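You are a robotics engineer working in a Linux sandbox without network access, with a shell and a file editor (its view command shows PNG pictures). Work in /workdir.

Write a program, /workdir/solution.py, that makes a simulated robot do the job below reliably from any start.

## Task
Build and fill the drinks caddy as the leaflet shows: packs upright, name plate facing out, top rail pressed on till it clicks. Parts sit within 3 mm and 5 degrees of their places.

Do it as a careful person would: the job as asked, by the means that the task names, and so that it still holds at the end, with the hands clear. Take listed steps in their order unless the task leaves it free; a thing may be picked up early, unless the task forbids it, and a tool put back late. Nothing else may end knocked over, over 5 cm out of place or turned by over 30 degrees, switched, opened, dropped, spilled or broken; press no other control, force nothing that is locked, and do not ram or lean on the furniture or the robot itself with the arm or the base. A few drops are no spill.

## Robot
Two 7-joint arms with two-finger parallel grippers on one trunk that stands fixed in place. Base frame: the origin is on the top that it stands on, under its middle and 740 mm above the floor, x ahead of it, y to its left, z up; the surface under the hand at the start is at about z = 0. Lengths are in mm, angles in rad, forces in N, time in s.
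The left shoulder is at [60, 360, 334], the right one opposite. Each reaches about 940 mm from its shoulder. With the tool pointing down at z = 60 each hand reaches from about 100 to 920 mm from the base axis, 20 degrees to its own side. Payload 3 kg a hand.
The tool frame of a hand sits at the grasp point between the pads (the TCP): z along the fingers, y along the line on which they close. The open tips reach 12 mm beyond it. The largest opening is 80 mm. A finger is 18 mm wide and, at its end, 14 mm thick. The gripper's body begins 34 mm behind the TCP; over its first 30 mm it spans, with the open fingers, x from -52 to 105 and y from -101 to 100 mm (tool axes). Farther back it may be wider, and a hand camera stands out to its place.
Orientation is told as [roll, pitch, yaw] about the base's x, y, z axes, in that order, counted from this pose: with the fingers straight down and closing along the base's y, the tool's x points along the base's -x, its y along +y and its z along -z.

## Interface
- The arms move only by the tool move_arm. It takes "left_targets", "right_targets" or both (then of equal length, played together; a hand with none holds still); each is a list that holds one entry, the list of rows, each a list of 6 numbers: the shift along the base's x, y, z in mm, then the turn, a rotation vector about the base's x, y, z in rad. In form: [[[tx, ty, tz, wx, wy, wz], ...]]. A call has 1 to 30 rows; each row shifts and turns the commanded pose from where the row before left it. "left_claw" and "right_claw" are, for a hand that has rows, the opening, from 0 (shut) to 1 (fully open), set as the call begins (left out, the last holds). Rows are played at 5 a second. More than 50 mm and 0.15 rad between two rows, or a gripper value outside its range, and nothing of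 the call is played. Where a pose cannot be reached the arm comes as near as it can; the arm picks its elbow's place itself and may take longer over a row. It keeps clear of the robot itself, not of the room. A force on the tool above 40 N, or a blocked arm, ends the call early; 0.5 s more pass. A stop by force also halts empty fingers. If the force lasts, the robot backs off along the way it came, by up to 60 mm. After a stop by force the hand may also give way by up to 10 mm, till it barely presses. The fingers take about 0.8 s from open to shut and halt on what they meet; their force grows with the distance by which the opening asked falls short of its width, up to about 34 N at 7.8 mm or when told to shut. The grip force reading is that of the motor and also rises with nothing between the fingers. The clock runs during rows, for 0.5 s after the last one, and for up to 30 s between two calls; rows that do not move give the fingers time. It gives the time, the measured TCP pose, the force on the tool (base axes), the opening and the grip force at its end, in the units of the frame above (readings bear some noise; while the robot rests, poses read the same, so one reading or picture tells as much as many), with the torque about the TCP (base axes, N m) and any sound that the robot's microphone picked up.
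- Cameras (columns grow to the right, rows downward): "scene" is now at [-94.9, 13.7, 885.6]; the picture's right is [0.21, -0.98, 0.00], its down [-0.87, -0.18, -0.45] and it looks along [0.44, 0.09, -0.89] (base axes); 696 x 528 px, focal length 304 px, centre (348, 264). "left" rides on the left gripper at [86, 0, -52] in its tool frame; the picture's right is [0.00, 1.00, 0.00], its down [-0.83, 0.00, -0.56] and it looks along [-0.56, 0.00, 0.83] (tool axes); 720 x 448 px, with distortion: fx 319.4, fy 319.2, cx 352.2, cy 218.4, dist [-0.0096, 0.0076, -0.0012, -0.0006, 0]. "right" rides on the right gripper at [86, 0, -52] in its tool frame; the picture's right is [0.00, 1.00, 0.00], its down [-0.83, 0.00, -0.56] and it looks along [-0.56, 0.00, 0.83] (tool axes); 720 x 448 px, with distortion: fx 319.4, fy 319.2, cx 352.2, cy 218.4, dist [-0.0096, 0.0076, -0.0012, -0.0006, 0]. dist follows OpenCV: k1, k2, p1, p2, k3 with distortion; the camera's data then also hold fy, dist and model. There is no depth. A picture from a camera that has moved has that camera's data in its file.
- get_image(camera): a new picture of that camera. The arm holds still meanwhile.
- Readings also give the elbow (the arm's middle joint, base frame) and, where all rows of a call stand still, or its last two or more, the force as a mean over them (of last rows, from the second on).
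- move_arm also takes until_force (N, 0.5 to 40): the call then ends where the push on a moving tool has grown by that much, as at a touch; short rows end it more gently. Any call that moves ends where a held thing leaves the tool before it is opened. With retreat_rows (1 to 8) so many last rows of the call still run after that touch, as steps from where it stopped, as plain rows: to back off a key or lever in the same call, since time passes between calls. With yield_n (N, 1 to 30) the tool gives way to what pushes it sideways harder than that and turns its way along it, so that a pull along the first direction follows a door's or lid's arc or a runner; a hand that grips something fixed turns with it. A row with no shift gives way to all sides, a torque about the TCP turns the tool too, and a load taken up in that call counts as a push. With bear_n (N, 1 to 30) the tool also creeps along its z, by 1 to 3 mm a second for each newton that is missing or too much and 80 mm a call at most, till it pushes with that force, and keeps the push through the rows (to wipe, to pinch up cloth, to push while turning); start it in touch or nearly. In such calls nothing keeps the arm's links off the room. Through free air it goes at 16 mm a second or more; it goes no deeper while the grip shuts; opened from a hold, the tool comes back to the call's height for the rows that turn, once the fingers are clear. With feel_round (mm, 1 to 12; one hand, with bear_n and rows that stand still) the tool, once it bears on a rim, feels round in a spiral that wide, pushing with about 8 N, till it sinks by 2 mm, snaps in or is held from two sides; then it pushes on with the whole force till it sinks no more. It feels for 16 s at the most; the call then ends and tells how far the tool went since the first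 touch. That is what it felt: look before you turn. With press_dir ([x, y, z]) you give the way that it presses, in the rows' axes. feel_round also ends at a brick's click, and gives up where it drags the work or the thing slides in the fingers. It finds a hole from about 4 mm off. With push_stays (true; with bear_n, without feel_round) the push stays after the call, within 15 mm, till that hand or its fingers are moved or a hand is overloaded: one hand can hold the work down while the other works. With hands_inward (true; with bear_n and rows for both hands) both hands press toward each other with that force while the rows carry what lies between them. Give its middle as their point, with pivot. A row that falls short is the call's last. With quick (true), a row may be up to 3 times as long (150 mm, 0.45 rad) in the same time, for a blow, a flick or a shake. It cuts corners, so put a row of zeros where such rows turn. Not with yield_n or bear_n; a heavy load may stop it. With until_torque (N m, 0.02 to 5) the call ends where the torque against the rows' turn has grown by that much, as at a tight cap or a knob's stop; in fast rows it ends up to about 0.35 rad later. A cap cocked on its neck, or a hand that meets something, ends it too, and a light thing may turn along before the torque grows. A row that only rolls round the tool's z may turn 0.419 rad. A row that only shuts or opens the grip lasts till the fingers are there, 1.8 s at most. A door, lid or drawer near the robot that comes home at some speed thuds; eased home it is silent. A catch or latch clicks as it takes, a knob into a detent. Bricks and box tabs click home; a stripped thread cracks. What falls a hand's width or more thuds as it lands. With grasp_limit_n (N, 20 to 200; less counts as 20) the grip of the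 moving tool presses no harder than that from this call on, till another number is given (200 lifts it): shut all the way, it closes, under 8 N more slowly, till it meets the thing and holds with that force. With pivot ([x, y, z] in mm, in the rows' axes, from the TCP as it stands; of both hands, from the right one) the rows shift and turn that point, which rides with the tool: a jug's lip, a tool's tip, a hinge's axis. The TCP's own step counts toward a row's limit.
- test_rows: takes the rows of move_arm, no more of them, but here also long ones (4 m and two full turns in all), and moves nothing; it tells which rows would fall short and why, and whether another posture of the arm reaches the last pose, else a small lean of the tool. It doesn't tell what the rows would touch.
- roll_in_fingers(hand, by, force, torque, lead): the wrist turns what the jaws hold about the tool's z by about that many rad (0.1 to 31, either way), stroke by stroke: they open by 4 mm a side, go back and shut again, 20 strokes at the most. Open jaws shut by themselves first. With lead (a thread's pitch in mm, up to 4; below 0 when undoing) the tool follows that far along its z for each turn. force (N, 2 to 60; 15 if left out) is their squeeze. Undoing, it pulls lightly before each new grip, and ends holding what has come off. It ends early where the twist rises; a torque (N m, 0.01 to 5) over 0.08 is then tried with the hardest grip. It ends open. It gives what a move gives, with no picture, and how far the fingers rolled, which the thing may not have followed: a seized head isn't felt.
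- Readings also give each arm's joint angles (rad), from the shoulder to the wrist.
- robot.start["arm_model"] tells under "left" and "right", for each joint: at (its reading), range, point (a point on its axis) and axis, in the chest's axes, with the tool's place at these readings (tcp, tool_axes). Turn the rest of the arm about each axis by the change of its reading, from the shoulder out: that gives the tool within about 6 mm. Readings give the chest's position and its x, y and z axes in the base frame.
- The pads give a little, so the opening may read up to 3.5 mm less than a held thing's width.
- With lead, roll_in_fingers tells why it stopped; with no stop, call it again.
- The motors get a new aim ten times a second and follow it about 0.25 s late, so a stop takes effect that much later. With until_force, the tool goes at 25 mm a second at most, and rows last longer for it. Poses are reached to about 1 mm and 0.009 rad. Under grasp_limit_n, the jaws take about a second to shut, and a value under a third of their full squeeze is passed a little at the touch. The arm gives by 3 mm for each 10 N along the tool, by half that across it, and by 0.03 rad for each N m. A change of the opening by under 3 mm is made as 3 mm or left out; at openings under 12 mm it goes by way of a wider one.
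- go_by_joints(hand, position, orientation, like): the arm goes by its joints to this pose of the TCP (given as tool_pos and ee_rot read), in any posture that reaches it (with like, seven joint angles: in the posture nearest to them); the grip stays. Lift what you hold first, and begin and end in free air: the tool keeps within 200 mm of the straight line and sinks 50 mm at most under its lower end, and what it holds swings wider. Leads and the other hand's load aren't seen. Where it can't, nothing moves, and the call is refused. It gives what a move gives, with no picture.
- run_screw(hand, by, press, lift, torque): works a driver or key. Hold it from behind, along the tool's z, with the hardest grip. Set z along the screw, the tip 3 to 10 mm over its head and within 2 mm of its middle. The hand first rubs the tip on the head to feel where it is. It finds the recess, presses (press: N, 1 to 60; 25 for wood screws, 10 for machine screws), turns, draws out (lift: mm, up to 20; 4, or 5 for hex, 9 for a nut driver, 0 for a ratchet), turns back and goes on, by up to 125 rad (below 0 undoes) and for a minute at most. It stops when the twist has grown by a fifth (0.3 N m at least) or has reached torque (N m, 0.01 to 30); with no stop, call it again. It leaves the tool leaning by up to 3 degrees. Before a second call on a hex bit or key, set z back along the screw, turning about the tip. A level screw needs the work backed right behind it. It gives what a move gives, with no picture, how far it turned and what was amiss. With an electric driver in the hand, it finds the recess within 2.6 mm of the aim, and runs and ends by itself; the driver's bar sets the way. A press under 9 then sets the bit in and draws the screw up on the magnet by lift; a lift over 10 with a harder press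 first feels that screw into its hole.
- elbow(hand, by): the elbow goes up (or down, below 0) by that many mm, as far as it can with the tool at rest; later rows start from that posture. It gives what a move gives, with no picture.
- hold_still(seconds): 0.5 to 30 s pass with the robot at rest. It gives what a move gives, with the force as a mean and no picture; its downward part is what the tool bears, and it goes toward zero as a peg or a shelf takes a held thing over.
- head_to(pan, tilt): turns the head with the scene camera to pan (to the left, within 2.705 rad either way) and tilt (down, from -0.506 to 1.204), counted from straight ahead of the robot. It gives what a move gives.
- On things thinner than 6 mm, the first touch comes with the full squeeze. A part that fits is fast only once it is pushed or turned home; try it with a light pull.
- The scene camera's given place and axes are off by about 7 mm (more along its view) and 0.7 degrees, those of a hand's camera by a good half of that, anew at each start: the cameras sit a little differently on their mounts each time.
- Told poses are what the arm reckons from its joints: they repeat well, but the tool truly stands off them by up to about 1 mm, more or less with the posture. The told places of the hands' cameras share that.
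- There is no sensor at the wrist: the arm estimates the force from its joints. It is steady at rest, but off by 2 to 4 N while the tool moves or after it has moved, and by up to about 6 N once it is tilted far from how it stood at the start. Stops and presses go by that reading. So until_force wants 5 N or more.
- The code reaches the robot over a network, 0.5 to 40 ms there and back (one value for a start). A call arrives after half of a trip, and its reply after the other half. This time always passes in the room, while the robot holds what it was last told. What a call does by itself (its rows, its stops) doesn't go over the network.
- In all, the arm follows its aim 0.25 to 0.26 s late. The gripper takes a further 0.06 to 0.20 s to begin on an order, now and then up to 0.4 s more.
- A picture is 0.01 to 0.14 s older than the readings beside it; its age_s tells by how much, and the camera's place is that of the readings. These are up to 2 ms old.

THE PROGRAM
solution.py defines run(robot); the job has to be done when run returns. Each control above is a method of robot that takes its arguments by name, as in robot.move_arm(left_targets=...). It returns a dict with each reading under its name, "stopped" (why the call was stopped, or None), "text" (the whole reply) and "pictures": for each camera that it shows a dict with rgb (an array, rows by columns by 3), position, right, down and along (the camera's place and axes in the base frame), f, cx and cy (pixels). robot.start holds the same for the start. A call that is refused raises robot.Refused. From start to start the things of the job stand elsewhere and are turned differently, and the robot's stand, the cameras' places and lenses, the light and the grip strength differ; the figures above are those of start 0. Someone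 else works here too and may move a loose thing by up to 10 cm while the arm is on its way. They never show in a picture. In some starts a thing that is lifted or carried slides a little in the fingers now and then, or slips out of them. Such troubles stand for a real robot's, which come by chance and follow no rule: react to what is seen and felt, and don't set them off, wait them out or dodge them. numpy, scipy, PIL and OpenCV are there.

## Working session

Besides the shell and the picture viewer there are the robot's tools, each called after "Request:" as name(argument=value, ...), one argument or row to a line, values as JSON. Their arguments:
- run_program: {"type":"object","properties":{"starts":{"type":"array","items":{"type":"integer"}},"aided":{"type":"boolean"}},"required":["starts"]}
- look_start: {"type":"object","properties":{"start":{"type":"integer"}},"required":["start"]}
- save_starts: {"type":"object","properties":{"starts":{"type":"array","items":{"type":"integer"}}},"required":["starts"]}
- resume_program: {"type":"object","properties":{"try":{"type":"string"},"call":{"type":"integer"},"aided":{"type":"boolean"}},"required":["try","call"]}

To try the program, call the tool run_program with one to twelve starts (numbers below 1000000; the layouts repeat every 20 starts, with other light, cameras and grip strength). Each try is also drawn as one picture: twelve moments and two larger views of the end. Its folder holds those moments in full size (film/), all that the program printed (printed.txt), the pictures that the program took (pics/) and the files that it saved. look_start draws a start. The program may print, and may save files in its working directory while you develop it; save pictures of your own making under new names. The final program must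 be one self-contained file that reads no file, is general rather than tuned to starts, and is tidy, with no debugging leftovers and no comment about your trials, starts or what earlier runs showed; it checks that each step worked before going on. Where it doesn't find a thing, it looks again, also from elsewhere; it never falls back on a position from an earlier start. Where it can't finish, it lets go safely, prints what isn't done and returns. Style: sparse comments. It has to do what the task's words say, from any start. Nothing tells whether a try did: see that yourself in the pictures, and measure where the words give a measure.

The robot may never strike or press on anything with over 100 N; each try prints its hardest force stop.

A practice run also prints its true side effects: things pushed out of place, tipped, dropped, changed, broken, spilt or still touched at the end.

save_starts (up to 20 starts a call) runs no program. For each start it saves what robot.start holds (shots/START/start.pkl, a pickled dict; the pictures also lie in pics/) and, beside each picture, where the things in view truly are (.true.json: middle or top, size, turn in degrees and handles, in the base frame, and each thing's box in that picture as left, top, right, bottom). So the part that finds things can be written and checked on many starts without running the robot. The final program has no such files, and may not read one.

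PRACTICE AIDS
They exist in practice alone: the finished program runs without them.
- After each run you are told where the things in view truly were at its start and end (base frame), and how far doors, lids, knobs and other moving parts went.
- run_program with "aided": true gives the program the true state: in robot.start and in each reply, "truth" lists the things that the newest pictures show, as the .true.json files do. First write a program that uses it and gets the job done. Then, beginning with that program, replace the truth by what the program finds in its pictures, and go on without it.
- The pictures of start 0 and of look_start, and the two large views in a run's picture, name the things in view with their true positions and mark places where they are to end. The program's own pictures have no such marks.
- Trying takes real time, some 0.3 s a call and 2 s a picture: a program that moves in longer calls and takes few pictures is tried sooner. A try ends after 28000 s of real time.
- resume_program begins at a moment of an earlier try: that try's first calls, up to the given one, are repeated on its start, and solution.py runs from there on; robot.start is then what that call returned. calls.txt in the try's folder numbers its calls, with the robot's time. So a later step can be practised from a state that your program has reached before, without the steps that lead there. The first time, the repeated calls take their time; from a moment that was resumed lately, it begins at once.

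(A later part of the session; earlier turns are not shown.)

```bash
cd /workdir && cat src/e_arm.py
```

```text
# ---------------------------------------------------------------- arms

DOWN = np.diag([-1.0, 1.0, -1.0])
STILL = [0.0] * 6


def pointing(yaw, tilt=0.0):
    """Tool axes; a tilt above 0 leans the wrist away from the camera's side."""
    return rot(EZ * yaw) @ rot(EY * tilt) @ DOWN


class Arm:
    def __init__(self, robot, side):
        self.robot, self.side = robot, side
        start, model = robot.start, robot.start["arm_model"][side]
        chest = pose(start["chest position"], np.array(start["chest axes"]).T)
        self.zero, self.limits = np.array(model["at"]), np.array(model["range"])
        self.points, self.axes = apply(chest, model["point"]), np.array(model["axis"]) @ chest[:3, :3].T
        self.axes /= norm(self.axes)[:, None]
        self.zero_tool = chest @ pose(model["tcp"], np.array(model["tool_axes"]).T)
        self.shoulder = self.points[0]
        # Out of the way, with the upper arm nearly upright: there the elbow can be turned back from any posture.
        self.berth = self.forward(np.array([[0.75 * np.sign(self.shoulder[1] * self.axes[0, 2]), 0.1, 0, 2.1, 0, PI - 2.2, 0]]))[0][0]
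        self.clicks, self.pads = 0, np.eye(4)
        self.read(start)
        self.aim, self.opening = self.T, self.width
        self.mount = inv(self.T) @ camera_pose(start["pictures"][side])
        self.mount_error, self.doubt = np.eye(4), 6.0
        self.held = self.grasp = self.span = self.inspected = None

    def read(self, reply):
        side = self.side
        axes = Rotation.from_euler("xyz", reply[side + "_ee_rot"]).as_matrix() @ DOWN
        self.T = pose(reply[side + "_tool_pos"], axes) @ self.pads
        self.q, self.width = np.array(reply[side + "_joint angles"]), reply[side + "_width"]
        self.force, self.stopped, self.text = np.array(reply[side + "_force"]), reply["stopped"], reply["text"]
        self.clicks += "click" in self.text or "snap" in self.text

    def call(self, control, **arguments):
        try:
            reply = getattr(self.robot, control)(**arguments)
        except self.robot.Refused as refusal:
            raise Trouble("the %s arm refused: %s" % (self.side, refusal))
        if control != "get_image":
            self.read(reply)
        return reply

    def recentre(self, offset):
        """Moves the tool frame to where the pads truly are."""
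        step = pose(offset)
        self.pads, self.T, self.aim, self.mount = self.pads @ step, self.T @ step, self.aim @ step, inv(step) @ self.mount

    def forward(self, q):
        """Tool poses, and each joint's point and axis, for rows of joint angles."""
        R, t = np.tile(np.eye(3), (len(q), 1, 1)), np.zeros((len(q), 3))
        points, axes = np.empty((2, len(q), 7, 3))
        for i in range(7):
            points[:, i], axes[:, i] = R @ self.points[i] + t, R @ self.axes[i]
            R = R @ Rotation.from_rotvec(np.outer(q[:, i] - self.zero[i], self.axes[i])).as_matrix()
            t = points[:, i] - R @ self.points[i]
        T = np.tile(np.eye(4), (len(q), 1, 1))
        T[:, :3, :3], T[:, :3, 3] = R, t
        return T @ self.zero_tool, points, axes

    def solve(self, q, targets):
        """The joint angles near q that give the tool poses with the third joint left as it is, and which of them do."""
        for _ in range(25):
            T, points, axes = self.forward(q)
            error = np.c_[(targets[:, :3, 3] - T[:, :3, 3]) / 300,
                          rotvec(targets[:, :3, :3] @ T[:, :3, :3].transpose(0, 2, 1))]
            J = np.concatenate([np.cross(axes, T[:, None, :3, 3] - points) / 300, axes], 2)
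            J[:, 2] = 0
            step = (J @ np.linalg.solve(J.transpose(0, 2, 1) @ J + 1e-3 * np.eye(6), error[..., None]))[..., 0]
            q = q + step / np.maximum(1, np.abs(step).max(1, keepdims=True) / 0.35)
            if np.abs(step).max() < 1e-5:
                break
        return q, norm(error) < 2e-3

    def postures(self, targets):
        """Joint angles with the elbow straight up for each tool pose, and how awkward each is (over 10: out of reach)."""
        targets = np.reshape(targets, (-1, 4, 4))
        wrist = targets[:, :3, 3] - 210 * targets[:, :3, 2] - self.shoulder
        q = np.tile([0.0, 0.35, 0.0, 2.0, 0.0, 0.8, 0.0], (len(targets), 1))
        q[:, 0] = np.arctan2(wrist[:, 1], wrist[:, 0]) * self.axes[0, 2]
        turn = self.forward(q)[0][:, :3, :3].transpose(0, 2, 1) @ targets[:, :3, :3]
        q[:, 6] = np.arctan2(turn[:, 1, 0] - turn[:, 0, 1], turn[:, 0, 0] + turn[:, 1, 1])
        q[:, 6] *= np.sign(self.axes[6] @ self.zero_tool[:3, 2])
        q, solved = self.solve(q, targets)
        _, points, axes = self.forward(q)
        middle = self.limits.mean(1)
        q = middle + wrap(q - middle)
        wrists = np.stack([wrist + self.shoulder, points[:, 4]], 1)
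        apart = norm(wrists[..., :2] - self.shoulder[:2] * (1, -1)).min(1)
        slack = np.c_[q - self.limits[:, 0], self.limits[:, 1] - q, (q[:, 3] - 0.55) / 2, (apart - 285) / 200,
                      norm(np.cross(axes[:, 4], axes[:, 6])) - 0.05]
        # By leaning its elbow the robot folds a little closer than the upright one allows, most with a straight wrist.
        slack[:, 10] = 2 * (slack[:, 10] + 0.04 + 0.05 * np.cos(q[:, 4]) ** 2)
        cost = (np.maximum(1 - slack / 0.35, 0) ** 2).sum(1) * 3 + 0.2 * q[:, 4] ** 2
        return q, np.where(solved & (slack.min(1) > 0.05), cost, 100)

    def rows(self, rows, opening=None, **options):
        """Plays rows of shifts and turns; tells whether something stopped them."""
        if opening is not None:
            self.opening = min(opening, 80)
            options[self.side + "_claw"] = float(self.opening / 80)
        for first in range(0, len(rows), 30):
            path = list(itertools.accumulate(np.array(rows[first:first + 30]), nudged, initial=self.aim))
            told = np.array(path) @ inv(self.pads)
            steps = [gap(a, b).round(6).tolist() for a, b in zip(told, told[1:])]
            self.call("move_arm", **{self.side + "_targets": [steps]}, **options)
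            self.aim = path[-1]
            if self.stopped or "out of reach" in self.text:
                self.aim, self.stopped = self.T, self.stopped or "out of reach"
            elif norm(gap(path[0], self.aim)[:3]) > 60 and norm(self.force) < 8:
                # A stop leaves the commanded pose in doubt; long free moves show where it is.
                self.aim = nudged(self.aim, 0.4 * gap(self.aim, self.T))
            if self.held and self.width < self.span - min(4, 0.7 * self.span):
                thing, self.held = self.held, None
                thing.T, thing.lost = self.T @ inv(self.grasp), True
                raise Trouble("it slipped out of the fingers")
            if self.stopped:
                return True
        return False

    def follow(self, poses, opening=None, rest=0, **options):
        rows = [gap(a, b) for a, b in zip([self.aim, *poses], poses)]
        return self.rows(rows + [STILL] * rest, opening, **options)

    def shift(self, by, step=45.0, opening=None, rest=0, **options):
        return self.follow(line(self.aim, shifted(self.aim, by), step), opening, rest, **options)

    @property
    def twisted(self):
        return abs(self.q[2]) > 1.3

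    def swivel(self, share):
        """Joint angles that undo this share of the elbow's drift, and how far the tool strays on the way there."""
        turn = share * self.q[2]
        q, solved = self.solve(self.q[None] + (turn, 0, -turn, 0, 0, 0, 0), self.forward(self.q[None])[0])
        way = self.forward(np.linspace(self.q, q[0], 9))[0][:, :3, 3]
        within = ((q > self.limits[:, 0]) & (q < self.limits[:, 1] - 0.02)).all()
        return q[0], norm(way - way[0]).max() if solved[0] and within else np.inf

    def take_posture(self, q):
        told = self.aim @ inv(self.pads)
        self.call("go_by_joints", hand=self.side, position=told[:3, 3].tolist(), like=q.tolist(),
                  orientation=Rotation.from_matrix(told[:3, :3] @ DOWN).as_euler("xyz").tolist())
        self.rows([STILL])

    def bulk(self, poses):
        """The solids of the hand, as it is and as it is told to open, and of its load at these tool poses."""
        load = [solids(self.held.shape.boxes, np.array(poses) @ inv(self.grasp))] if self.held else []
        return [hand(poses, self.width), hand(poses, self.opening), *load]

    def outward(self, T):
        away = (T[:3, 3] - self.shoulder) * (1, 1, 0)
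        return away / norm(away)

    def arrived(self, T):
        error = gap(self.T, T)
        return norm(error[:3]) < 5 and norm(error[3:]) < 0.04

    def sweep(self, q, poses):
        """Rows' poses from one pose to another, along the path that turning the joints evenly gives."""
        def reached(shares):
            return self.forward(q[0] + np.outer(shares, q[1] - q[0]))[0]

        shares = np.linspace(0, 1, 41)
        dense = reached(shares)
        steps = np.maximum(norm(np.diff(dense[:, :3, 3], axis=0)) / 44,
                           norm(rotvec(dense[1:, :3, :3] @ dense[:-1, :3, :3].transpose(0, 2, 1))) / 0.135)
        length = np.r_[0, np.cumsum(steps)]
        shares = np.r_[np.interp(np.linspace(0, length[-1], int(length[-1]) + 2)[1:-1], length, shares), 1]
        before, after = gap(dense[0], poses[0]), gap(dense[-1], poses[1])
        path = [nudged(T, before + s * (after - before)) for T, s in zip(reached(shares), shares)]
        return [T for a, b in zip([poses[0], *path], path) for T in line(a, b, 49, 0.148)]

    def viewpoint(self, at, distance, yaw, tilt):
        """The tool pose that aims the camera at a point."""
        R = pointing(yaw, tilt)
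        return pose(np.asarray(at, float) - R @ (distance * self.mount[:3, 2] + self.mount[:3, 3]), R)

    def look(self):
        return View(self.call("get_image", camera=self.side)["pictures"][self.side], self)
```

```bash
cd /workdir && cat src/f_cell.py src/g_scene.py
```

```text
# ---------------------------------------------------------------- moving about the table

HOVER = 40.0
MEETING_PLACES = ((560, -190, 200), (480, -90, 230), (400, 0, 270))


class Cell:
    """The two arms, what is known to stand round them, and safe ways between poses."""

    def __init__(self, robot):
        self.robot = robot
        self.arms = {side: Arm(robot, side) for side in ("left", "right")}
        self.things, self.racks, self.parked = [], [], set()
        unknown = Shape([box((100, 600), (-520, 660), (0, 105))])
        envelope = Shape([box((-330, 330), (-2, 2), (0, 300))])
        self.outlines = [Thing("parts", unknown, np.eye(4)), Thing("leaflet", envelope, leaning(LEAFLET_X, 180))]

    def other(self, arm):
        return self.arms["left" if arm.side == "right" else "right"]

    def obstacles(self, skip=(), floor=True):
        held = [arm.held for arm in self.arms.values()]
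        rows = [solids(thing.boxes, thing.T) for thing in self.things + self.racks + self.outlines
                if thing not in skip and thing not in held and not thing.lost]
        return np.vstack([solids(ROOM if floor else ROOM[1:], np.eye(4))] + rows)

    def clearance(self, arm, poses, alone=False):
        """The gap that the hand and its load leave at each of these tool poses."""
        other, obstacles = self.other(arm), self.obstacles()
        if not alone and other.side not in self.parked:
            obstacles = np.vstack([obstacles, *other.bulk([other.T])])
        return np.min([separations(part, obstacles, 55).reshape(len(poses), -1).min(1) for part in arm.bulk(poses)], 0)

    def exits(self, arm, T):
        """A few poses near T with much room, to which the straight way is no tighter than T is."""
        twists = np.random.default_rng(0).normal((0, 0, 30, 0, 0, 0), (22, 22, 18, 0.1, 0.1, 0.1), (200, 6))
        room = np.array([self.clearance(arm, twisted(T, twists * share)) for share in (0, 0.25, 0.5, 0.75, 1)])
        merit = room[-1] - 100 * (room.min(0) < room[0] - 1.5) - arm.postures(twisted(T, twists))[1]
        return list(twisted(T, twists[np.argsort(-merit)[:2]]))

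    def waypoints(self, arm, ends, cramped):
        """The two ends, then poses above them and high between them, with their joint angles."""
        exits = [U for T in ends for U in self.exits(arm, T)] if cramped else []
        raised = exits + [shifted(T, EZ * by + arm.outward(T) * out) for T in ends + exits
                          for by, out in ((30, 0), (70, 0), (120, 0), (170, 0), (50, 50), (120, 80)) if T[2, 3] + by < 330]
        q, cost = arm.postures(ends + raised)
        q[0] = q[0] if cost[0] < 10 else arm.q
        if cost[1] > 10:
            raise Trouble("the place is out of the %s hand's reach" % arm.side)
        upright = arm.postures([pose(arm.shoulder * (1, 1, 0) + (reach, 0, z), DOWN)
                                for reach in (380, 480, 600) for z in (210, 300)])[0]
        high = np.array([[turn, *bent[1:6], roll] for bent in upright for roll in q[:2, 6]
                         for turn in np.linspace(q[0, 0], q[1, 0], 4)])
        kept = [k for k in range(len(q)) if k < 2 or cost[k] < 10]
        return np.array([*np.array(ends + raised)[kept], *arm.forward(high)[0]]), np.vstack([q[kept], high])

    def route(self, arm, target):
        for margin, cramped in ((50, False), (22, False), (8, False), (8, True), (3, True))[not arm.held:]:
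            path = self.shortest(arm, *self.waypoints(arm, [arm.aim, target], cramped), margin)
            if path:
                return path
        raise Trouble("the %s hand has no clear way" % arm.side)

    def shortest(self, arm, poses, q, margin):
        """The shortest way between the first two poses that keeps clear of everything, by more the farther it is from them."""
        def clear(path):
            away = np.maximum(norm(np.array(path)[:, None, :2, 3] - poses[:2, :2, 3]) - 5, 0)
            return self.clearance(arm, path) >= np.minimum((room - 2 + margin / 100 * away).min(1), margin)

        room, legs = self.clearance(arm, poses[:2]), {}
        length = norm(poses[:, None, :3, 3] - poses[:, :3, 3]) / 60 + np.abs(q[:, None] - q).max(2) / 0.2 + 2
        length += 60 * np.maximum(q[:, 3] - 2.93, 0)
        length[:, ~clear(poses)] = 0
        while True:
            previous = dijkstra(length, indices=0, return_predecessors=True)[1]
            if previous[1] < 0:
                return None
            way = [1]
            while way[0]:
                way.insert(0, previous[way[0]])
            for a, b in zip(way, way[1:]):
                if (a, b) not in legs:
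                    path = legs[a, b] = arm.sweep(q[[a, b]], poses[[a, b]])
                    length[a, b] *= clear([T for A, B in zip([poses[a], *path], path) for T in line(A, B, 20, 0.08)]).all()
            if all(length[a, b] for a, b in zip(way, way[1:])):
                return [T for a, b in zip(way, way[1:]) for T in [*legs[a, b], poses[b]]]

    def travel(self, arm, target, opening=None):
        other = self.other(arm)
        if other.side not in self.parked and not other.held:
            self.park(other)
        self.parked.discard(arm.side)
        self.go(arm, target, opening, 1)

    def go(self, arm, target, opening=None, rest=0):
        arm.opening = arm.opening if opening is None else opening
        for _ in range(3):
            if arm.twisted and target is not arm.berth:
                self.go(arm, arm.berth, opening)
            arm.follow(self.route(arm, target), opening, rest)
            if arm.arrived(target):
                return self.straighten(arm)
            if arm.stopped == "out of reach":
                self.unfold(arm)
            elif arm.stopped:
                raise Trouble("the %s hand met something" % arm.side)
            arm.aim = arm.T
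        raise Trouble("the %s hand fell short" % arm.side)

    def straighten(self, arm):
        """Brings an elbow that has drifted aside back upright, in steps where the tool would stray too far."""
        if arm.twisted:
            arm.call("elbow", hand=arm.side, by=200)
        for _ in range(3):
            before = abs(arm.q[2])
            for share in (1, 0.5, 0.3) if before > 0.4 else ():
                q, stray = arm.swivel(share)
                if stray < (80 if arm.arrived(arm.berth) else 0.6 * self.clearance(arm, [arm.T])[0]):
                    arm.take_posture(q)
                    break
            if abs(arm.q[2]) > before - 0.1:
                return

    def unfold(self, arm):
        """Frees an arm that has leant its elbow too far."""
        way = line(arm.T, shifted(arm.T, 45 * arm.outward(arm.T) + 10 * EZ), 15)
        if self.clearance(arm, way).min() > 5:
            arm.follow(way)
        arm.call("elbow", hand=arm.side, by=200)

    def park(self, arm):
        self.go(arm, arm.berth)
        self.parked.add(arm.side)

    def view(self, arm, T):
        self.travel(arm, T, None if arm.held else 80)
        return arm.look()

    def usable(self, arm, poses, margin=25.0, awkward=3.0):
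        """Those of the poses that the arm reaches with room to spare, the easiest first."""
        cost, room = arm.postures(poses)[1], self.clearance(arm, poses, not self.other(arm).held)
        return [poses[k] for k in np.argsort(cost) if cost[k] < awkward and room[k] > margin]

    def meeting(self, first, relative, penalties):
        """A pose in free air for one hand from which the other reaches one of the relative poses, and which one."""
        second, inward = self.other(first), -np.sign(first.shoulder[1])
        options = [(pose(at, rot(EX * inward * lean) @ rot(-EY * out) @ pointing(roll * PI / 6)), 0.5 * k)
                   for k, at in enumerate(MEETING_PLACES) for lean in (0.1, 0.45, 0.8, 1.15, 1.45)
                   for out in (-0.2, 0.25, 0.7) for roll in range(12)]
        poses, cost = (np.array(column) for column in zip(*options))
        cost += first.postures(poses)[1] + 100 * (self.clearance(first, poses, True) < 25)
        theirs = poses[:, None] @ np.array(relative)
        i, j = np.nonzero((cost < 5)[:, None] & (theirs[..., 2, 2] < 0.15) & (inward * theirs[..., 1, 2] < 0.05))
        total = cost[i] + np.array(penalties)[j] + 2 * np.maximum(theirs[i, j, 2, 2] + 0.4, 0)
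        i, j, total = (column[np.argsort(total)[:1500]] for column in (i, j, total))
        if len(i):
            total += np.maximum(*(second.postures(theirs[i, j] @ pose(-EZ * back))[1] for back in (0, HOVER)))
        for k in np.argsort(total)[:50]:
            if total[k] < 30 and self.clearance(second, theirs[i[k], j[k]][None], True)[0] > 25:
                return poses[i[k]], j[k]
        return None, None

    def varied(self, arm, poses, count):
        """A few usable poses that differ most in their axes, in an order that is quick to visit."""
        poses = self.usable(arm, poses)
        chosen = poses[:1]
        while len(chosen) < min(count, len(poses)):
            chosen.append(max(poses, key=lambda T: min(norm(gap(T, other)[3:]) for other in chosen)))
        rolls = arm.postures(chosen)[0][:, 6] if chosen else []
        chosen = [chosen[k] for k in np.argsort(rolls)]
        return chosen[::-1] if chosen and arm.q[6] > np.mean(rolls) else chosen


def leaning(x, y):
    return flat(x, y, 5, -PI / 2) @ pose(R=rot(-EX * LEAFLET_LEAN))


# ---------------------------------------------------------------- knowing where things are

# For each hand: where its camera looks (point, distance, yaw, tilt), and what it seeks in which part of the table.
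LOOKS = {"left": (((400, 520, 0), 370, 0, 0.6), ((340, 480, 30), 290, 1.0, 0.45), ((380, 200, 0), 400, -0.6, 0.6),
                  ((300, 140, 0), 370, -1.0, 0.45)),
         "right": (((450, -400, 0), 400, 0, 0.6), ((420, -330, 20), 320, 1.6, 0.1), ((380, -170, 20), 320, 3.0, 0.1),
                   ((450, -120, 0), 400, 0, 0.6), ((400, -130, 20), 300, 0, 0.1), ((400, -100, 20), 320, -1.2, 0.1),
                   ((330, 60, 0), 400, 0.6, 0.6))}
KIT = {"left": (("long side", SIDE, 2), ("middle wall", MIDDLE, 1), ("top rail", RAIL, 1)),
       "right": (("divider", DIVIDER, 5), ("pack", PACK, 8), ("name plate", PLATE, 1))}
ZONES = {"left": ((150, 520), (250, 660)), "right": ((180, 620), (-520, 150)), "base": ((150, 420), (-30, 330))}
SEEN, PRINTED = 0.5, 0.09


class Scene(Cell):
    def __init__(self, robot):
        super().__init__(robot)
        self.base, self.leaflet = Thing("base", BASE, None), Thing("leaflet", LEAFLET, None)
        self.overviews = {}

    def screens(self, *apart):
        held = {arm.held: (Shape(arm.held.shape.boxes + GROW * 2), arm.T @ inv(arm.grasp))
                for arm in self.arms.values() if arm.held}
        return [held.get(thing, (thing.shape, thing.T)) for thing in self.things + self.racks
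                if thing not in apart and not thing.lost]

    def looks_of(self, thing):
        """The shape to know a thing by: the base counts with what has been built on it."""
        parts = [(part.shape, part.home) for part in self.things if part.home is not None and part.shape is not PACK]
        return built_shape(parts) if thing is self.base else thing.shape

    def loose(self, shape=None):
        return [thing for thing in self.things if thing.home is None and thing not in (self.base, self.leaflet)
                and shape in (None, thing.shape)]

    def holder(self, thing):
        return next((arm for arm in self.arms.values() if arm.held is thing), None)

    def watcher(self, at):
        """The arm to look at a place with: the one at work, or else the nearer."""
        return next((arm for arm in self.arms.values() if arm.held), self.arms["left" if at[1] > 220 else "right"])

    def move_base(self, T):
        self.base.T = T
        for thing in self.things:
            if thing.home is not None:
                thing.T = T @ thing.home

    def look_round(self, arm, at, count, distance=240):
        poses = [arm.viewpoint(at, distance, yaw, tilt) for yaw in np.arange(12) * PI / 6 for tilt in (0.7, 0.35, 0)]
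        return [self.view(arm, T) for T in self.varied(arm, poses, count)]

    def glance(self, arm, thing):
        """A picture of a thing from aside, at the least turn of the hand."""
        yaw = np.arctan2(-arm.T[1, 0], -arm.T[0, 0])
        for turn in (0.7, 1.4, 2.2, 0):
            poses = [arm.viewpoint(thing.middle, 230, yaw + way * turn, tilt) for way in (-1, 1) for tilt in (0, 0.35)]
            for T in self.usable(arm, poses, 20, 2)[:1]:
                return [self.view(arm, T)]
        return [arm.look()]

    def survey(self):
        for arm in self.arms.values():
            known = list(self.things)
            for swing in (0, 0.35, -0.35):
                self.things = list(known)
                try:
                    self.take_stock(arm, swing)
                    break
                except Trouble as trouble:
                    print("Looking again:", trouble)
            else:
                raise Trouble("not all parts were found")
        self.outlines = self.trays()
        self.racks = [Thing("rack", RACKS[thing.shape], thing.T) for thing in self.things if thing.shape in RACKS]

    def take_stock(self, arm, swing):
        poses = [arm.viewpoint(at, distance, yaw + swing, tilt) for at, distance, yaw, tilt in LOOKS[arm.side]]
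        views = [self.view(arm, T) for T in poses if self.usable(arm, [T], 10, 10)]
        self.find_base(arm, views)
        self.overviews[arm.side] = views
        if len(self.overviews) == 2:
            self.find_leaflet(sum(self.overviews.values(), []))
        for name, shape, count in KIT[arm.side]:
            if shape is PACK:
                found = search(views, PACK, ZONES[arm.side], count + 4, (0, TRAY_TOP), PACK_RESTS, self.screens())
                self.things += self.name_packs(views, found, list(TINTS))
                continue
            found = search(views, racked_shape(shape), ZONES[arm.side], count + 1, (TRAY_TOP,), STANDING, self.screens())
            if len(found) < count or found[count - 1][0] < 0.6:
                raise Trouble("a %s is missing" % name)
            self.things += [Thing(name, shape, T) for _, T in found[:count]]

    def find_base(self, arm, views):
        """Finds the base, and from it how this hand's camera sits."""
        def merit(T):
            return sum(sorted(support([view], BASE, snap([view], BASE, T, (16, 16, 12, 0, 0, 0.04))) for view in views)[-2:])

        base = self.base
        base.T = max(candidates(views, BASE, 0, ZONES["base"], 6, step=2.5) + [base.T] * (base in self.things), key=merit)
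        close = self.look_round(arm, base.middle, 5)
        calibrate(arm, views + close, base)
        base.T = max((base.T, base.T @ ABOUT_FACE), key=lambda T: support(close, SLOT, T))
        if len(close) < 3 or support(close, BASE, base.T) < 0.6:
            raise Trouble("the base is not clear to see")
        arm.recentre(pad_offset(views + close, arm.width))
        arm.doubt = 0
        if base not in self.things:
            self.things.append(base)

    def find_leaflet(self, views):
        found = [fit(views, LEAFLET, snap(views, LEAFLET, leaning(LEAFLET_X, y), (14, 25, 3, 0, 0, 0.05)),
                     (8, 8, 2, 0.005, 0.01, 0.03)) for y in range(10, 330, 40)]
        self.leaflet.T = max(found, key=lambda T: support(views, LEAFLET, T))
        if support(views, LEAFLET, self.leaflet.T) < SEEN:
            raise Trouble("the leaflet is not clear to see")
        self.things.append(self.leaflet)

    def name_packs(self, views, found, flavours):
        """Picks the packs of these flavours from found poses, by their colours."""
        screens, found = self.screens(), [(score, T) for score, T in found if score > SEEN]
        others = [screens + [(PACK, U) for score, U in found if score > 0.6 and not overlaps(PACK, T, [(PACK, U)], 6)] for _, T in found]
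        tints = [tint_of(views, T, hiding) for (_, T), hiding in zip(found, others)]
        cost = np.array([[(norm(tint - TINTS[flavour]) / 0.3) ** 2 + (0.8 - score) * 4
                          for tint, (score, _) in zip(tints, found)] for flavour in flavours])
        rows, columns = linear_sum_assignment(cost)
        if len(rows) < len(flavours) or cost[rows, columns].max() > 1.3:
            raise Trouble("a pack is missing")
        packs = []
        for flavour, k in zip(flavours, columns):
            T = found[k][1] if found[k][1][2, 2] > -0.7 else found[k][1] @ head_down(PACK)
            wrong_way = uprightness(views, T, others[k]) < (-0.5 if T[2, 2] > 0.7 else 0)
            packs.append(Thing(flavour, PACK, T @ head_down(PACK) if wrong_way else T))
        return packs

    def spot(self, views, thing, reach=5.0):
        """Corrects the pose of a resting thing from new pictures; tells whether they show it there."""
        shape, screens, prior = self.looks_of(thing), self.screens(thing), levelled(thing.shape, thing.T)
        turn = 1.6 / np.max(shape.hi - shape.lo)
        T = snap(views, shape, prior, (reach, reach, 1.2, 0, 0, reach * turn), screens)
        T = fit(views, shape, T, (reach / 2, reach / 2, 1, 0.003, 0.003, reach * turn), screens, prior=prior)
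        if support(views, shape, T, screens, 1) < SEEN:
            return False
        if thing is self.base:
            self.move_base(flat(*T[:3, 3], yaw_of(T)))
        else:
            thing.T = T
        return True

    def find_lost(self):
        for _ in range(6):
            for thing in [thing for thing in self.things if thing.lost][:1]:
                self.find_again(thing)

    def find_again(self, thing):
        """Seeks a thing that is no longer where it was, near there first, and notes neighbours that are gone too."""
        thing.lost, at = True, thing.middle * (1, 1, 0)
        arm = self.watcher(at)
        for distance, reach in ((270, 70 + np.max(thing.shape.hi - thing.shape.lo) / 2 + 50 * (thing.shape in (BASE, PACK))), (400, 300)):
            views = self.look_round(arm, at + 15 * EZ, 5, distance)
            for other in self.loose():
                if not other.lost and not self.holder(other) and norm((other.middle - at)[:2]) < 100:
                    other.lost = support(views, other.shape, other.T, self.screens(other), 1) < 0.35
            try:
                (self.seek_base if thing is self.base else self.seek)(views, thing, [around(x, reach) for x in at[:2]])
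                thing.lost = False
                return
            except Trouble as trouble:
                print("Looking again:", trouble)
        raise Trouble("the %s is not to be found" % thing.name)

    def seek_base(self, views, base, region):
        scored = []
        for T in candidates(views, BASE, 0, region, 4, step=2):
            for turned in (T, T @ ABOUT_FACE):
                self.move_base(turned)
                if self.spot(views, base, 8):
                    scored.append((sum(support(views, shape, base.T, self.screens()) for shape in (BASE, SLOT)), base.T))
        if not scored:
            raise Trouble("the base is missing")
        self.move_base(max(scored, key=lambda item: item[0])[1])

    def seek(self, views, thing, region):
        shape, screens = thing.shape, self.screens()
        found = search(views, shape, region, 3, FLOORS, PACK_RESTS if shape is PACK else PART_RESTS, screens)
        found.append(polish(views, shape, thing.T, screens, True))
        if len(views) > 2:
            slanted = search_fallen(views, shape, region, screens, [(tray.shape, tray.T) for tray in self.outlines])
            found += [(score - 0.02, T) for score, T in slanted[:4]]
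        score, T = max(found, key=lambda item: item[0], default=(0, None))
        if score < 0.6:
            raise Trouble("the %s is missing" % thing.name)
        if shape is PACK:
            T = self.name_packs(views, found, [thing.name])[0].T
        thing.T = T @ head_down(PLATE) if shape is PLATE and T[2, 2] < -0.7 else T

    def read_plate(self, plate):
        """Turns the name plate's axes so that its print stands upright on the face toward -y, as far as pictures tell."""
        def merit(T, side):
            eye, face = apply(T, arm.mount[:3, 3]), apply(plate.T, [(x, 2.2 * side, z) for x in (-30, 0, 30) for z in (10, 24)])
            if any(hidden(apply(inv(at), eye), apply(inv(at), face), shape.boxes).sum() > 1 for shape, at in self.screens(plate)):
                return 0
            return side * plate.T[:3, 1] @ (eye - plate.middle) / norm(eye - plate.middle)

        arm, marks = self.watcher(plate.middle), {}
        poses = self.usable(arm, [arm.viewpoint(plate.middle, distance, yaw, tilt) for distance in (220, 270)
                                  for yaw in np.arange(16) * PI / 8 for tilt in (-0.2, 0, 0.15, 0.3)], 15)
        for side in sorted((-1, 1), key=lambda side: side * plate.T[0, 1]):
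            for T in [T for T in sorted(poses, key=lambda T: -round(5 * merit(T, side)))[:2] if merit(T, side) > 0.25]:
                views = [self.view(arm, T)]
                if not self.spot(views, plate):
                    plate.lost = True
                    raise Trouble("it is no longer there")
                mark = lettering(views, plate.T, side, self.screens(plate))
                if mark:
                    marks[side] = mark
                    break
            if max(marks.get(side, [0])) > PRINTED:
                break
        if marks:
            side = max(marks, key=lambda side: max(marks[side]))
            if len(marks) == 1 and max(marks[side]) < PRINTED:
                side = -side
            elif marks[side][1] > max(marks[side][0], PRINTED):
                plate.T = plate.T @ head_down(PLATE)
            if side > 0:
                plate.T = plate.T @ ABOUT_FACE

    def trays(self):
        """The two trays, placed by the parts that stand in their racks."""
        trays = []
        for racked, ahead in ((self.loose(MIDDLE), -35), (self.loose(DIVIDER) + self.loose(PLATE), 65.5)):
            yaw = np.median([yaw_of(thing.T) % PI for thing in racked]) - PI / 2
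            local = np.median([thing.T[:3, 3] @ rot(EZ * yaw) for thing in racked], 0)
            trays.append(Thing("tray", TRAY, flat(0, 0, 0, yaw) @ flat(local[0] + ahead, local[1], 0)))
        return trays

    def bare_spots(self, shared):
        """Points of the table with nothing round them, which one hand reaches easily, or both if shared."""
        spots = np.array([(x, y, 0) for x in range(380, 670, 47) for y in range(-600, -90, 50)], float)
        costs = np.array([arm.postures([pose(spot + 78 * EZ, DOWN) for spot in spots])[1] for arm in self.arms.values()])
        easy = (costs.max(0) if shared else costs.min(0)) < 1.5
        needed = np.array([box((-40, 40), (-40, 40), (3, 110)), box((-75, 75), (-100, 100), (110, 260))])
        room = separations(solids(needed, [pose(spot) for spot in spots]), self.obstacles(floor=False), 20).reshape(-1, 2).min(1)
        return sorted(spots[easy & (room > 10)], key=lambda spot: -spot[1])[:8]
```

```bash
cd /workdir && cat src/h_handling.py
```

```text
# ---------------------------------------------------------------- choosing grips

# Where along a standing part the pads may go, how far below its top, and where along a lying one.
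GRIPS = {PLATE: ((0, 16, 32), (7, 3), (0, 25)), SIDE: ((0, 28, 84), (8, 5), (0, 28, 84, 118)),
         MIDDLE: ((0, 28, 56), (10,), (0, 28, 56, 118)), DIVIDER: ((ROW_Y,), (4.5,), (ROW_Y,)),
         RAIL: ((0, 25), (7.5,), (0, 40, 60)), PACK: ((0,), (10, 5), (0, 16, 32))}
TILTS = (0, -0.2, 0.2, -0.38, 0.38, -0.6, 0.6, -0.8, 0.8)
OPEN_BY, LET_GO_BY, TIP = 12.0, 3.0, 12.6
# How far above its place a part is when the pictures for aiming are taken.
AIMING_HEIGHTS = {PLATE: (110, 17), SIDE: (130, 17), MIDDLE: (130, 17), DIVIDER: (70,), PACK: (92,), RAIL: (55,)}

Grip = namedtuple("Grip", "cost arm grasp width spare goal", defaults=[OPEN_BY, None])


def upward(T):
    """The axis of a resting thing that points most nearly up, in its own axes."""
    k = np.abs(T[2, :3]).argmax()
    return np.eye(3)[k] * np.sign(T[2, k])


@functools.lru_cache(maxsize=None)
def grasps(shape, up):
    """The ways to take a part from its side `up`, with the hand's body and its camera clear of the part."""
    up, (lo, hi) = np.array(up), body_of(shape)
    size, (offsets, depths, lying) = hi - lo, GRIPS[shape]
    bites, tilts = [(depth, 0) for depth in (depths if up[2] else (11, 6, 2))], TILTS
    if up[1] and shape is not PACK:
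        # A fallen part is pinched by its edges with the fingertips, askew where the hand cannot share its slant.
        bites = [(overlap + size[2] / 2 * abs(skew) - TIP, skew) for overlap in (14, 9, 5.4, 3)
                 for skew in (0, -0.15, 0.15, -0.3, 0.3) if overlap + size[2] * abs(skew) < 20]
        tilts = TILTS[:5]
    offsets = sorted({x * side for x in (offsets if up[2] else lying) for side in (-1, 1)}, key=lambda x: (abs(x), x))
    found, body, height = [], solids(shape.boxes, np.eye(4)), size @ np.abs(up)
    for across in np.eye(3)[(up == 0) & (size < 60)]:
        along = np.cross(across, up)
        for x, (depth, skew), yaw, tilt in itertools.product(offsets, bites, (0, PI), tilts):
            axes = np.c_[along, across, up] @ rot(EX * skew)
            grasp = pose((lo + hi) / 2, axes) @ pose((x, 0, height / 2 - depth), pointing(yaw, tilt))
            if abs(x) + 8 < size @ np.abs(along) / 2 and separation(solids(np.vstack([HAND, LENS]), grasp), body) > 1:
                cost = abs(x) / 25 + 0.1 * (bites[0][0] - depth) + 10 * abs(skew) + abs(across[0] * up[2])
                found.append((cost + abs(up[0]) * (3 * across[2] + size[0] / 50), grasp, size @ np.abs(axes[:, 1])))
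    return found


def by_edges(grasp):
    return abs(grasp[2, 1]) > 0.5


def grips_from(arm, shape, up):
    return [Grip(cost, arm, grasp, width) for cost, grasp, width in grasps(shape, tuple(up))]


def effort(arm, poses, *lifts):
    """How awkward it is to hold each tool pose, and to rise from it by each of the lifts."""
    costs = [arm.postures(poses + np.outer((0, 0, up, 0), (0, 0, 0, 1)))[1] for up in (0, *lifts)]
    return np.max(costs, 0) + 2 * np.arccos(-poses[:, 2, 2].clip(-1, 1)) ** 2


def cheapest(grips, limit=30):
    return sorted((grip for grip in grips if grip.cost < limit), key=lambda grip: grip.cost)


def beside(grip, others):
    """Those of the other grips for which the hand that has this grip leaves room."""
    if not others:
        return []
    poses = np.array([[other.grasp, other.grasp @ pose(-EZ * HOVER)] for other in others])
    theirs = np.vstack([hand(pair, other.width + OPEN_BY) for pair, other in zip(poses, others)])
    own = hand([grip.grasp, grip.grasp @ pose(-EZ * HOVER)], grip.width + OPEN_BY)
    room = separations(theirs, own, 25).reshape(len(others), -1).min(1)
    return [other._replace(cost=other.cost + (25 - free) / 10) for other, free in zip(others, room) if free > 8]


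class Planner(Scene):
    def parts(self):
        return [thing for thing in self.loose() if thing.shape is not PACK]

    def movable(self, thing, fixed):
        """The loose things that can be got out of a thing's way: packs, and parts of its own kind."""
        return [other for other in self.loose() if other.shape in (PACK, thing.shape) and not other.lost
                and other is not thing and other not in fixed]

    def picks(self, thing, arm, fixed=()):
        """The grips with which an arm reaches a resting thing."""
        def room(grip):
            return separation(hand(shifted(thing.T @ grip.grasp, 2 * EZ), grip.width + grip.spare), obstacles, 8)

        obstacles = self.obstacles([thing, *self.movable(thing, fixed)])
        grips = [grip if room(grip) > 2 else grip._replace(spare=5, cost=grip.cost + 3)
                 for grip in grips_from(arm, thing.shape, upward(thing.T))]
        grips = [grip for grip in grips if room(grip) >= 1]
        if not grips:
            return []
        poses, free = thing.T @ np.array([grip.grasp for grip in grips]), np.array([room(grip) for grip in grips])
        cost = effort(arm, poses, HOVER, 60) + (8 - free) / 5 + (arm.side in self.parked)
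        for missed in thing.missed:
            cost += [2 * (norm(gap(missed.grasp, grip.grasp)[:3]) < 8) + 2 * (missed.arm is arm)
                     + 4 * (missed.arm is arm and np.allclose(missed.grasp, grip.grasp)) for grip in grips]
        grips = cheapest([grip._replace(cost=grip.cost + more) for grip, more in zip(grips, cost)], 50)
        # Of pinches that differ only in depth and skew, the best will do.
        return cheapest({tuple(grip.grasp[0].round(2)) if by_edges(grip.grasp) else k: grip for k, grip in enumerate(grips[::-1])}.values(), 50)

    def deliveries(self, thing, grips, goals):
        """One arm's grips, each with every goal that it reaches."""
        pairs = [grip._replace(goal=goal) for grip in grips for goal in goals if (goal @ grip.grasp)[2, 2] < -0.3][:3000]
        if not pairs:
            return []
        height = AIMING_HEIGHTS[thing.shape][0]
        cost = effort(pairs[0].arm, np.array([grip.goal @ grip.grasp for grip in pairs]), height / 2, height)
        return cheapest([grip._replace(cost=grip.cost + more) for grip, more in zip(pairs, cost)], 60)

    def least_blocked(self, thing, grips, taking, fixed=(), leeway=0):
        """The grips that have only movable things in their way, and the fewest of those; each with these things."""
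        loose = self.movable(thing, fixed)
        bodies, obstacles = [solids(other.boxes, other.T) for other in loose], self.obstacles([thing, *loose])
        found = []
        for grip, early in itertools.product(grips[:500], (0, 8, 16) if thing.shape is DIVIDER else (0,)):
            swept = []
            if taking:
                swept.append(hand([shifted(thing.T @ grip.grasp, EZ * z) for z in (2, HOVER, 100)], grip.width + grip.spare))
            if grip.goal is not None:
                heights = (early + leeway, HOVER, 100 - leeway)
                swept.append(hand([shifted(grip.goal @ grip.grasp, EZ * z) for z in heights], grip.width + LET_GO_BY))
            if separation(np.vstack(swept), obstacles, 4) < 0.5:
                continue
            if grip.goal is not None:
                swept.append(solids(thing.shape.boxes, shifted(grip.goal, EZ * 20)))
            blocking = [other for other, body in zip(loose, bodies) if separation(np.vstack(swept), body, 4) < 3.5]
            found.append((grip._replace(cost=grip.cost + 0.4 * early), blocking))
            if sum(not blocking for _, blocking in found) == 30:
                break
        fewest = min((len(blocking) for _, blocking in found), default=0)
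        return sorted((item for item in found if len(item[1]) == fewest), key=lambda item: item[0].cost)

    def last_grips(self, thing, arm, goals, fixed=()):
        """The grips that an arm could be given in the air to take the thing to one of the goals."""
        grips = self.deliveries(thing, grips_from(arm, thing.shape, EZ), goals)
        grips = {grip.grasp.tobytes(): grip for grip in grips[::-1]}.values()
        return self.least_blocked(thing, cheapest(grips), False, fixed)

    def free_last_grips(self, thing, arm, goals):
        return [grip for grip, blocking in self.last_grips(thing, arm, goals) if not blocking]

    def relays(self, thing, own, back):
        """The other hand's grips beside this one that leave room for one of the grips to take the thing back with."""
        sides = [grip for up in (EZ, -EZ, EX, -EX) for grip in grips_from(self.other(own.arm), thing.shape, up)]
        return (grip for grip in cheapest(beside(own, sides)) if not back or beside(grip, back))

    def choose(self, thing, goals, fixed=()):
        """The grip to take a thing with, and the packs that have to make way; without a goal if it has to change hands."""
        picks = {arm: self.picks(thing, arm, fixed) for arm in self.arms.values()}
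        direct = cheapest([grip for grips in picks.values() for grip in self.deliveries(thing, grips, goals)], 60)
        options = self.least_blocked(thing, direct, True, fixed)[:1]
        if not options or options[0][1] or options[0][0].cost > 6:
            for arm, grips in picks.items():
                last = self.last_grips(thing, self.other(arm), goals, fixed)
                for grip, blocking in self.least_blocked(thing, grips, True, fixed) if last else ():
                    onward = cheapest(beside(grip, [other for other, _ in last]))
                    if onward:
                        options.append((grip._replace(cost=grip.cost + onward[0].cost + 4), blocking + last[0][1]))
        if not options and thing.shape is not PACK:
            able = [arm for arm in picks if self.last_grips(thing, arm, goals, fixed)]
            for arm, grips in picks.items() if able else ():
                back = self.free_last_grips(thing, arm, goals)
                options += itertools.islice(((grip._replace(cost=grip.cost + (15 if arm in able else 22)), blocking)
                                             for grip, blocking in self.least_blocked(thing, grips, True, fixed)
                                             if any(self.relays(thing, grip, back))), 1)
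        return min(options, key=lambda option: option[0].cost + 6 * len(option[1]), default=(None, None))


# ---------------------------------------------------------------- taking, passing and setting down

class Handler(Planner):
    def fetch(self, thing, goals, waiting=()):
        """Takes the thing so that it can go to one of goals(), after setting aside the packs in the way; gives the arm."""
        for _ in range(12):
            self.find_lost()
            grip, blocking = self.choose(thing, goals(), [*waiting, *self.parts()])
            if grip is None:
                return None
            if blocking:
                self.set_aside(blocking[0], (*waiting, thing))
            elif self.take(thing, grip):
                return grip.arm
        raise Trouble("it could not be taken")

    def take(self, thing, grip):
        arm, before = grip.arm, thing.T
        thing.missed.append(grip)
        self.travel(arm, shifted(thing.T @ grip.grasp, EZ * HOVER), grip.width + grip.spare)
        thing.lost = not self.spot([arm.look()], thing)
        if thing.lost or norm(gap(before, thing.T)[:2]) > 4:
            thing.missed.pop()
            return False
        if not self.close_on(thing, grip, EZ):
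            thing.lost = not self.spot([arm.look()], thing)
            return False
        thing.missed = []
        if arm.follow(line(arm.aim, shifted(arm.aim, EZ * 12), 4) + [shifted(arm.aim, EZ * HOVER)]):
            raise Trouble("it is stuck")
        return True

    def fingertip(self, arms, thing, moves):
        """An arm and a tool pose that put the shut fingers on a thing's top, with room to go on by each of the moves."""
        lo, hi = body_of(thing.shape)
        top = apply(thing.T, (lo + hi) / 2) + EZ * (TIP + ((hi - lo) / 2 / np.maximum(np.abs(thing.T[2, :3]), 1e-3)).min())
        poses = np.array([pose(top, pointing(yaw_of(thing.T) + k * PI / 4, tilt)) for k in range(8) for tilt in TILTS[:7]])
        ways = np.array([[shifted(T, move) for move in moves] for T in poses])
        room = separations(hand(ways, 0), self.obstacles([thing]), 6).reshape(len(poses), -1).min(1)
        options = [(cost - free / 2, arm, T) for arm in arms for T, free, cost in
                   zip(poses, room, np.maximum(effort(arm, ways[:, 0], HOVER), effort(arm, ways[:, -1], HOVER))) if cost < 10 and free > -1]
        return min(options, key=lambda option: option[0], default=(None,) * 3)[1:]

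    def settled(self, thing, T, obstacles):
        """Where a thing would lie level if it were left at T, or None if it would lie aslant."""
        for floor in FLOORS:
            rest = laid(thing.shape, T, floor)
            if separation(solids(thing.shape.boxes, shifted(rest, 1.5 * EZ)), obstacles, 1) > 0:
                below = flat(*apply(rest, (thing.shape.lo + thing.shape.hi) / 2)[:2], floor)
                return rest if separation(solids(np.array([box((-3, 3), (-3, 3), (-2, 0))]), below), obstacles, 1) < 0 else None

    def drag(self, thing, goals):
        """Slides a thing that no grip suits to where one will, with the fingertips bearing on it."""
        start, obstacles = thing.T, self.obstacles([thing])
        long = (thing.shape.hi - thing.shape.lo).argmax()
        axes = rot(EZ * np.arctan2(start[1, long], start[0, long]))
        moves = [axes @ (a, b, 0) for a in (0, -60, 60, -120, 120) for b in (0, -18, 18, -36, 36, -54, 54, -80, 80)]
        ends = [(move, self.settled(thing, shifted(start, move), obstacles)) for move in moves[1:]]
        for move, end in sorted(ends, key=lambda item: norm(item[0]) + 50 * (item[1] is None)):
            way = np.linspace(0 * move, move, 9)
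            room = [separation(solids(thing.shape.boxes, shifted(start, step + 2.5 * EZ)), obstacles, 1) for step in way]
            arm, T = self.fingertip(self.arms.values(), thing, way - 2 * EZ) if min(room) > room[0] - 2 else (None, None)
            thing.T = shifted(start, move) if end is None else end
            suits = arm and self.choose(thing, goals, self.parts())[0]
            thing.T = start
            if suits:
                self.travel(arm, shifted(T, EZ * HOVER), 0)
                arm.follow(line(shifted(T, 24 * EZ), shifted(T, -8 * EZ), 3), until_force=7)
                arm.shift(move, 5, bear_n=8, press_dir=[0, 0, -1])
                arm.aim, thing.T, thing.lost = arm.T, shifted(start, move) if end is None else end, True
                return self.withdraw(arm)
        raise Trouble("no grip suits it")

    def close_on(self, thing, grip, away):
        """Comes in from the direction `away` and grips; tells whether that worked."""
        arm, target = grip.arm, thing.T @ grip.grasp
        for start, end in ((22, 12), (12, 0)):
            lag = gap(arm.T, arm.aim) * (end == 0)
            way = [nudged(shifted(target, away * d), lag) for d in (start, end)]
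            if arm.follow(way[:end > 0] + line(*way, 4), until_force=10):
                arm.shift(away * 0.8)
                break
        if norm(gap(arm.T, target)[:3]) < 3.5:
            arm.rows([STILL], 0)
            if max(grip.width - 4.5, 0.5) < arm.width < grip.width + 2:
                miss = gap(np.eye(4), inv(target) @ arm.T) * (1, 0, 1, 0, 1, 0)
                arm.held, arm.grasp = thing, grip.grasp @ nudged(np.eye(4), miss)
                arm.span, arm.opening, arm.inspected = arm.width, grip.width, False
                return True
            arm.rows([STILL], grip.width + grip.spare)
        self.withdraw(arm, away)
        return False

    def withdraw(self, arm, away=EZ):
        arm.shift(away * HOVER, 20, rest=2)

    def let_go(self, arm, by, away=EZ):
        thing, arm.held = arm.held, None
        thing.T = arm.T @ inv(arm.grasp)
        arm.rows([STILL], arm.opening + by)
        self.withdraw(arm, away)

    def feel_grasp(self, arm, view):
        """Measures in a picture how the load sits between the fingers; tells how well that is borne out."""
        shape, axes = arm.held.shape, view.tool[:3, :3]
        start, spans, sigmas = view.tool @ inv(arm.grasp), (1.8, 2, 0.6, 0, 0, 0), (1.5, 1.5, 0.7, 0.003, 0.008, 0.01)
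        if by_edges(arm.grasp):
            spans, sigmas = (2, 2, 3, 0.2, 0.06, 0), (1.5, 1.5, 2, 0.1, 0.04, 0.01)
        T = fit([view], shape, snap([view], shape, start, spans, axes=axes), sigmas, prior=start, axes=axes)
        arm.grasp = inv(T) @ view.tool
        return support([view], shape, T, swell=2)

    def has_slid(self, arm, least=SEEN, view=None):
        """Whether a picture casts doubt on how the load sits; right after an inspection that takes more."""
        inspected, arm.inspected = arm.inspected, False
        return self.feel_grasp(arm, view or arm.look()) < least - 0.25 * inspected

    def inspect(self, arm):
        """Shows the load to the other hand's camera from the side, to find how it has slid."""
        other, shape = self.other(arm), arm.held.shape
        cameras = [pose((0, 0, 25), rot(EX * side * (PI / 2 + lean)) @ rot(EY * swing) @ rot(EZ * roll * PI / 2)) @ pose(-EZ * 250)
                   for side in (-1, 1) for lean in (0, 0.3) for swing in (-0.35, 0, 0.35) for roll in range(4)]
        relative = np.array(cameras) @ inv(other.mount)
        here, k = self.meeting(arm, relative, np.zeros(len(relative)))
        if here is None:
            raise Trouble("it cannot be shown to the other hand")
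        self.travel(arm, here)
        view = self.view(other, here @ relative[k])
        screens, axes = [(Shape(np.vstack([HAND, finger_boxes(arm.width)])), arm.T)], arm.T[:3, :3]
        random = np.random.default_rng(0)
        slides = random.normal(size=(60000, 6)) * (9, 1, 10, 0, 0.8, 0) * random.random((60000, 1)) ** 0.5
        sway = np.kron(np.eye(2), arm.grasp[:3, :3] ** 2) @ (3, 0.5, 3, 0, 0.05, 0)
        poses = hunt([view], [ridges(view.rgb)], shape, arm.T @ twisted(np.eye(4), slides) @ inv(arm.grasp), sway, 8)
        poses = [fit([view], shape, T, (3, 1.5, 3, 0.006, 0.05, 0.006), screens, axes=axes) for T in poses]
        T = max(poses, key=lambda T: support([view], shape, T, screens, 1))
        if support([view], shape, T, screens, 1) < SEEN:
            raise Trouble("it is not clear to see between the fingers")
        change = gap(inv(arm.grasp), inv(arm.T) @ T) * (1, 0, 1, 0, 1, 0)
        arm.grasp, arm.inspected = inv(nudged(inv(arm.grasp), change)), True
        self.feel_grasp(arm, arm.look())
        self.park(other)

    def passing(self, giver, goals):
        """Where to offer the load, and the other hand's grip: one that suits the goals, or one from which it can come back."""
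        thing, taker, own = giver.held, self.other(giver), Grip(0, giver, giver.grasp, giver.opening)
        for options in (lambda: beside(own, self.free_last_grips(thing, taker, goals)),
                        lambda: list(itertools.islice(self.relays(thing, own, self.free_last_grips(thing, giver, goals)), 60))):
            grips = options()
            if grips:
                here, k = self.meeting(giver, [inv(giver.grasp) @ grip.grasp for grip in grips], [grip.cost for grip in grips])
                if here is not None:
                    return here, grips[k]
        raise Trouble("the hands cannot meet")

    def hand_over(self, giver, goals):
        thing, taker = giver.held, self.other(giver)
        here, grip = self.passing(giver, goals)
        self.travel(giver, here)
        if self.has_slid(giver):
            return self.inspect(giver)
        thing.T = giver.T @ inv(giver.grasp)
        self.travel(taker, thing.T @ grip.grasp @ pose(-EZ * HOVER), grip.width + OPEN_BY)
        views, screens = [taker.look()], [(Shape(np.vstack([HAND, finger_boxes(giver.width)])), giver.T)]
        found = snap(views, thing.shape, thing.T, (4, 4, 3, 0, 0, 0), screens, taker.T[:3, :3])
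        thing.T = fit(views, thing.shape, found, (2.5, 2.5, 1.5, 0.012, 0.012, 0.012), screens, prior=thing.T, axes=taker.T[:3, :3])
        if support(views, thing.shape, thing.T, screens, 2) < SEEN or not self.close_on(thing, grip, -taker.T[:3, 2]):
            return self.inspect(giver)
        self.let_go(giver, OPEN_BY, -giver.T[:3, 2])
        self.park(giver)

    def ready(self, thing, goals, leeway=0):
        """The grip and goal with which the held thing can come within leeway above a goal, after changing hands if need be."""
        for _ in range(6):
            arm = self.holder(thing)
            grips = self.deliveries(thing, [Grip(0, arm, arm.grasp, arm.opening)], goals)
            for grip, _ in self.least_blocked(thing, grips, False, leeway=leeway)[:1]:
                return grip
            self.hand_over(arm, goals)
        raise Trouble("it cannot be held as it has to be")

    def spots_for(self, up, shared=False):
        """Poses for a pack on the bare table, with its side `up` on top and room for a hand across its wide faces."""
        R = Rotation.align_vectors([EZ], [up])[0].as_matrix()
        rest = pose(-R @ (0, 0, 41) + EZ * (np.abs(up) @ (PACK.hi - PACK.lo) / 2), R)
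        spots = [flat(*spot, yaw) for spot in self.bare_spots(shared) for yaw in np.arange(8) * PI / 4]
        room = separations(solids(np.array([box((-75, 75), (-105, 105), (105, 260))]), spots), self.obstacles(), 10)
        return [spot @ rest for spot, free in zip(spots, room) if free > 5]

    def set_aside(self, pack, waiting=()):
        """Stands a pack on a bare spot, or else lays it there as it lies."""
        for goals in (lambda: self.spots_for(EZ, True), lambda: self.spots_for(EZ), lambda: self.spots_for(upward(pack.T))):
            if self.fetch(pack, goals, waiting):
                return self.set_down(pack, goals())
        self.drag(pack, self.spots_for(upward(pack.T)))

    def set_down(self, thing, goals):
        for _ in range(3):
            grip = self.ready(thing, goals)
            arm, goal = grip.arm, grip.goal
            self.travel(arm, shifted(goal, EZ * 25) @ arm.grasp)
            if not self.has_slid(arm):
                break
            self.inspect(arm)
        else:
            raise Trouble("it does not stay put between the fingers")
        above, below = (shifted(goal, EZ * z) @ arm.grasp for z in (5, -4))
        arm.follow(line(arm.aim, above, 5, 0.05) + line(above, below, 1.5), until_force=7)
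        self.let_go(arm, 20)
        thing.T = pose(thing.T[:3, 3] * (1, 1, 0) + goal[2, 3] * EZ, goal[:3, :3])
        thing.lost = not self.spot([arm.look()], thing, 7)

    def lay_down(self, arm):
        """Puts a part on the bare table as it is held, or else on what lies below it."""
        thing, T = arm.held, arm.T @ inv(arm.grasp)
        corners = apply(T, np.where(CORNERS > 0, thing.shape.hi, thing.shape.lo))
        foot = np.r_[corners.mean(0)[:2], corners[:, 2].min()]
        poses = [flat(*spot[:2], HOVER, yaw) @ shifted(arm.T, -foot) for spot in self.bare_spots(False) for yaw in np.arange(8) * PI / 4]
        for pose_above in self.usable(arm, poses, 20, 6)[:1] if poses else ():
            self.travel(arm, pose_above)
        arm.shift(-EZ * (arm.T[2, 3] - TIP / 2), 4, until_force=7)
        self.let_go(arm, 20)
        thing.lost = True

    def empty_hands(self):
        for arm in self.arms.values():
            if arm.held and arm.held.shape is PACK:
                try:
                    self.set_down(arm.held, self.spots_for(EZ))
                except Trouble as trouble:
                    print("Trying again:", trouble)
        for arm in self.arms.values():
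            if arm.held:
                self.lay_down(arm)
```

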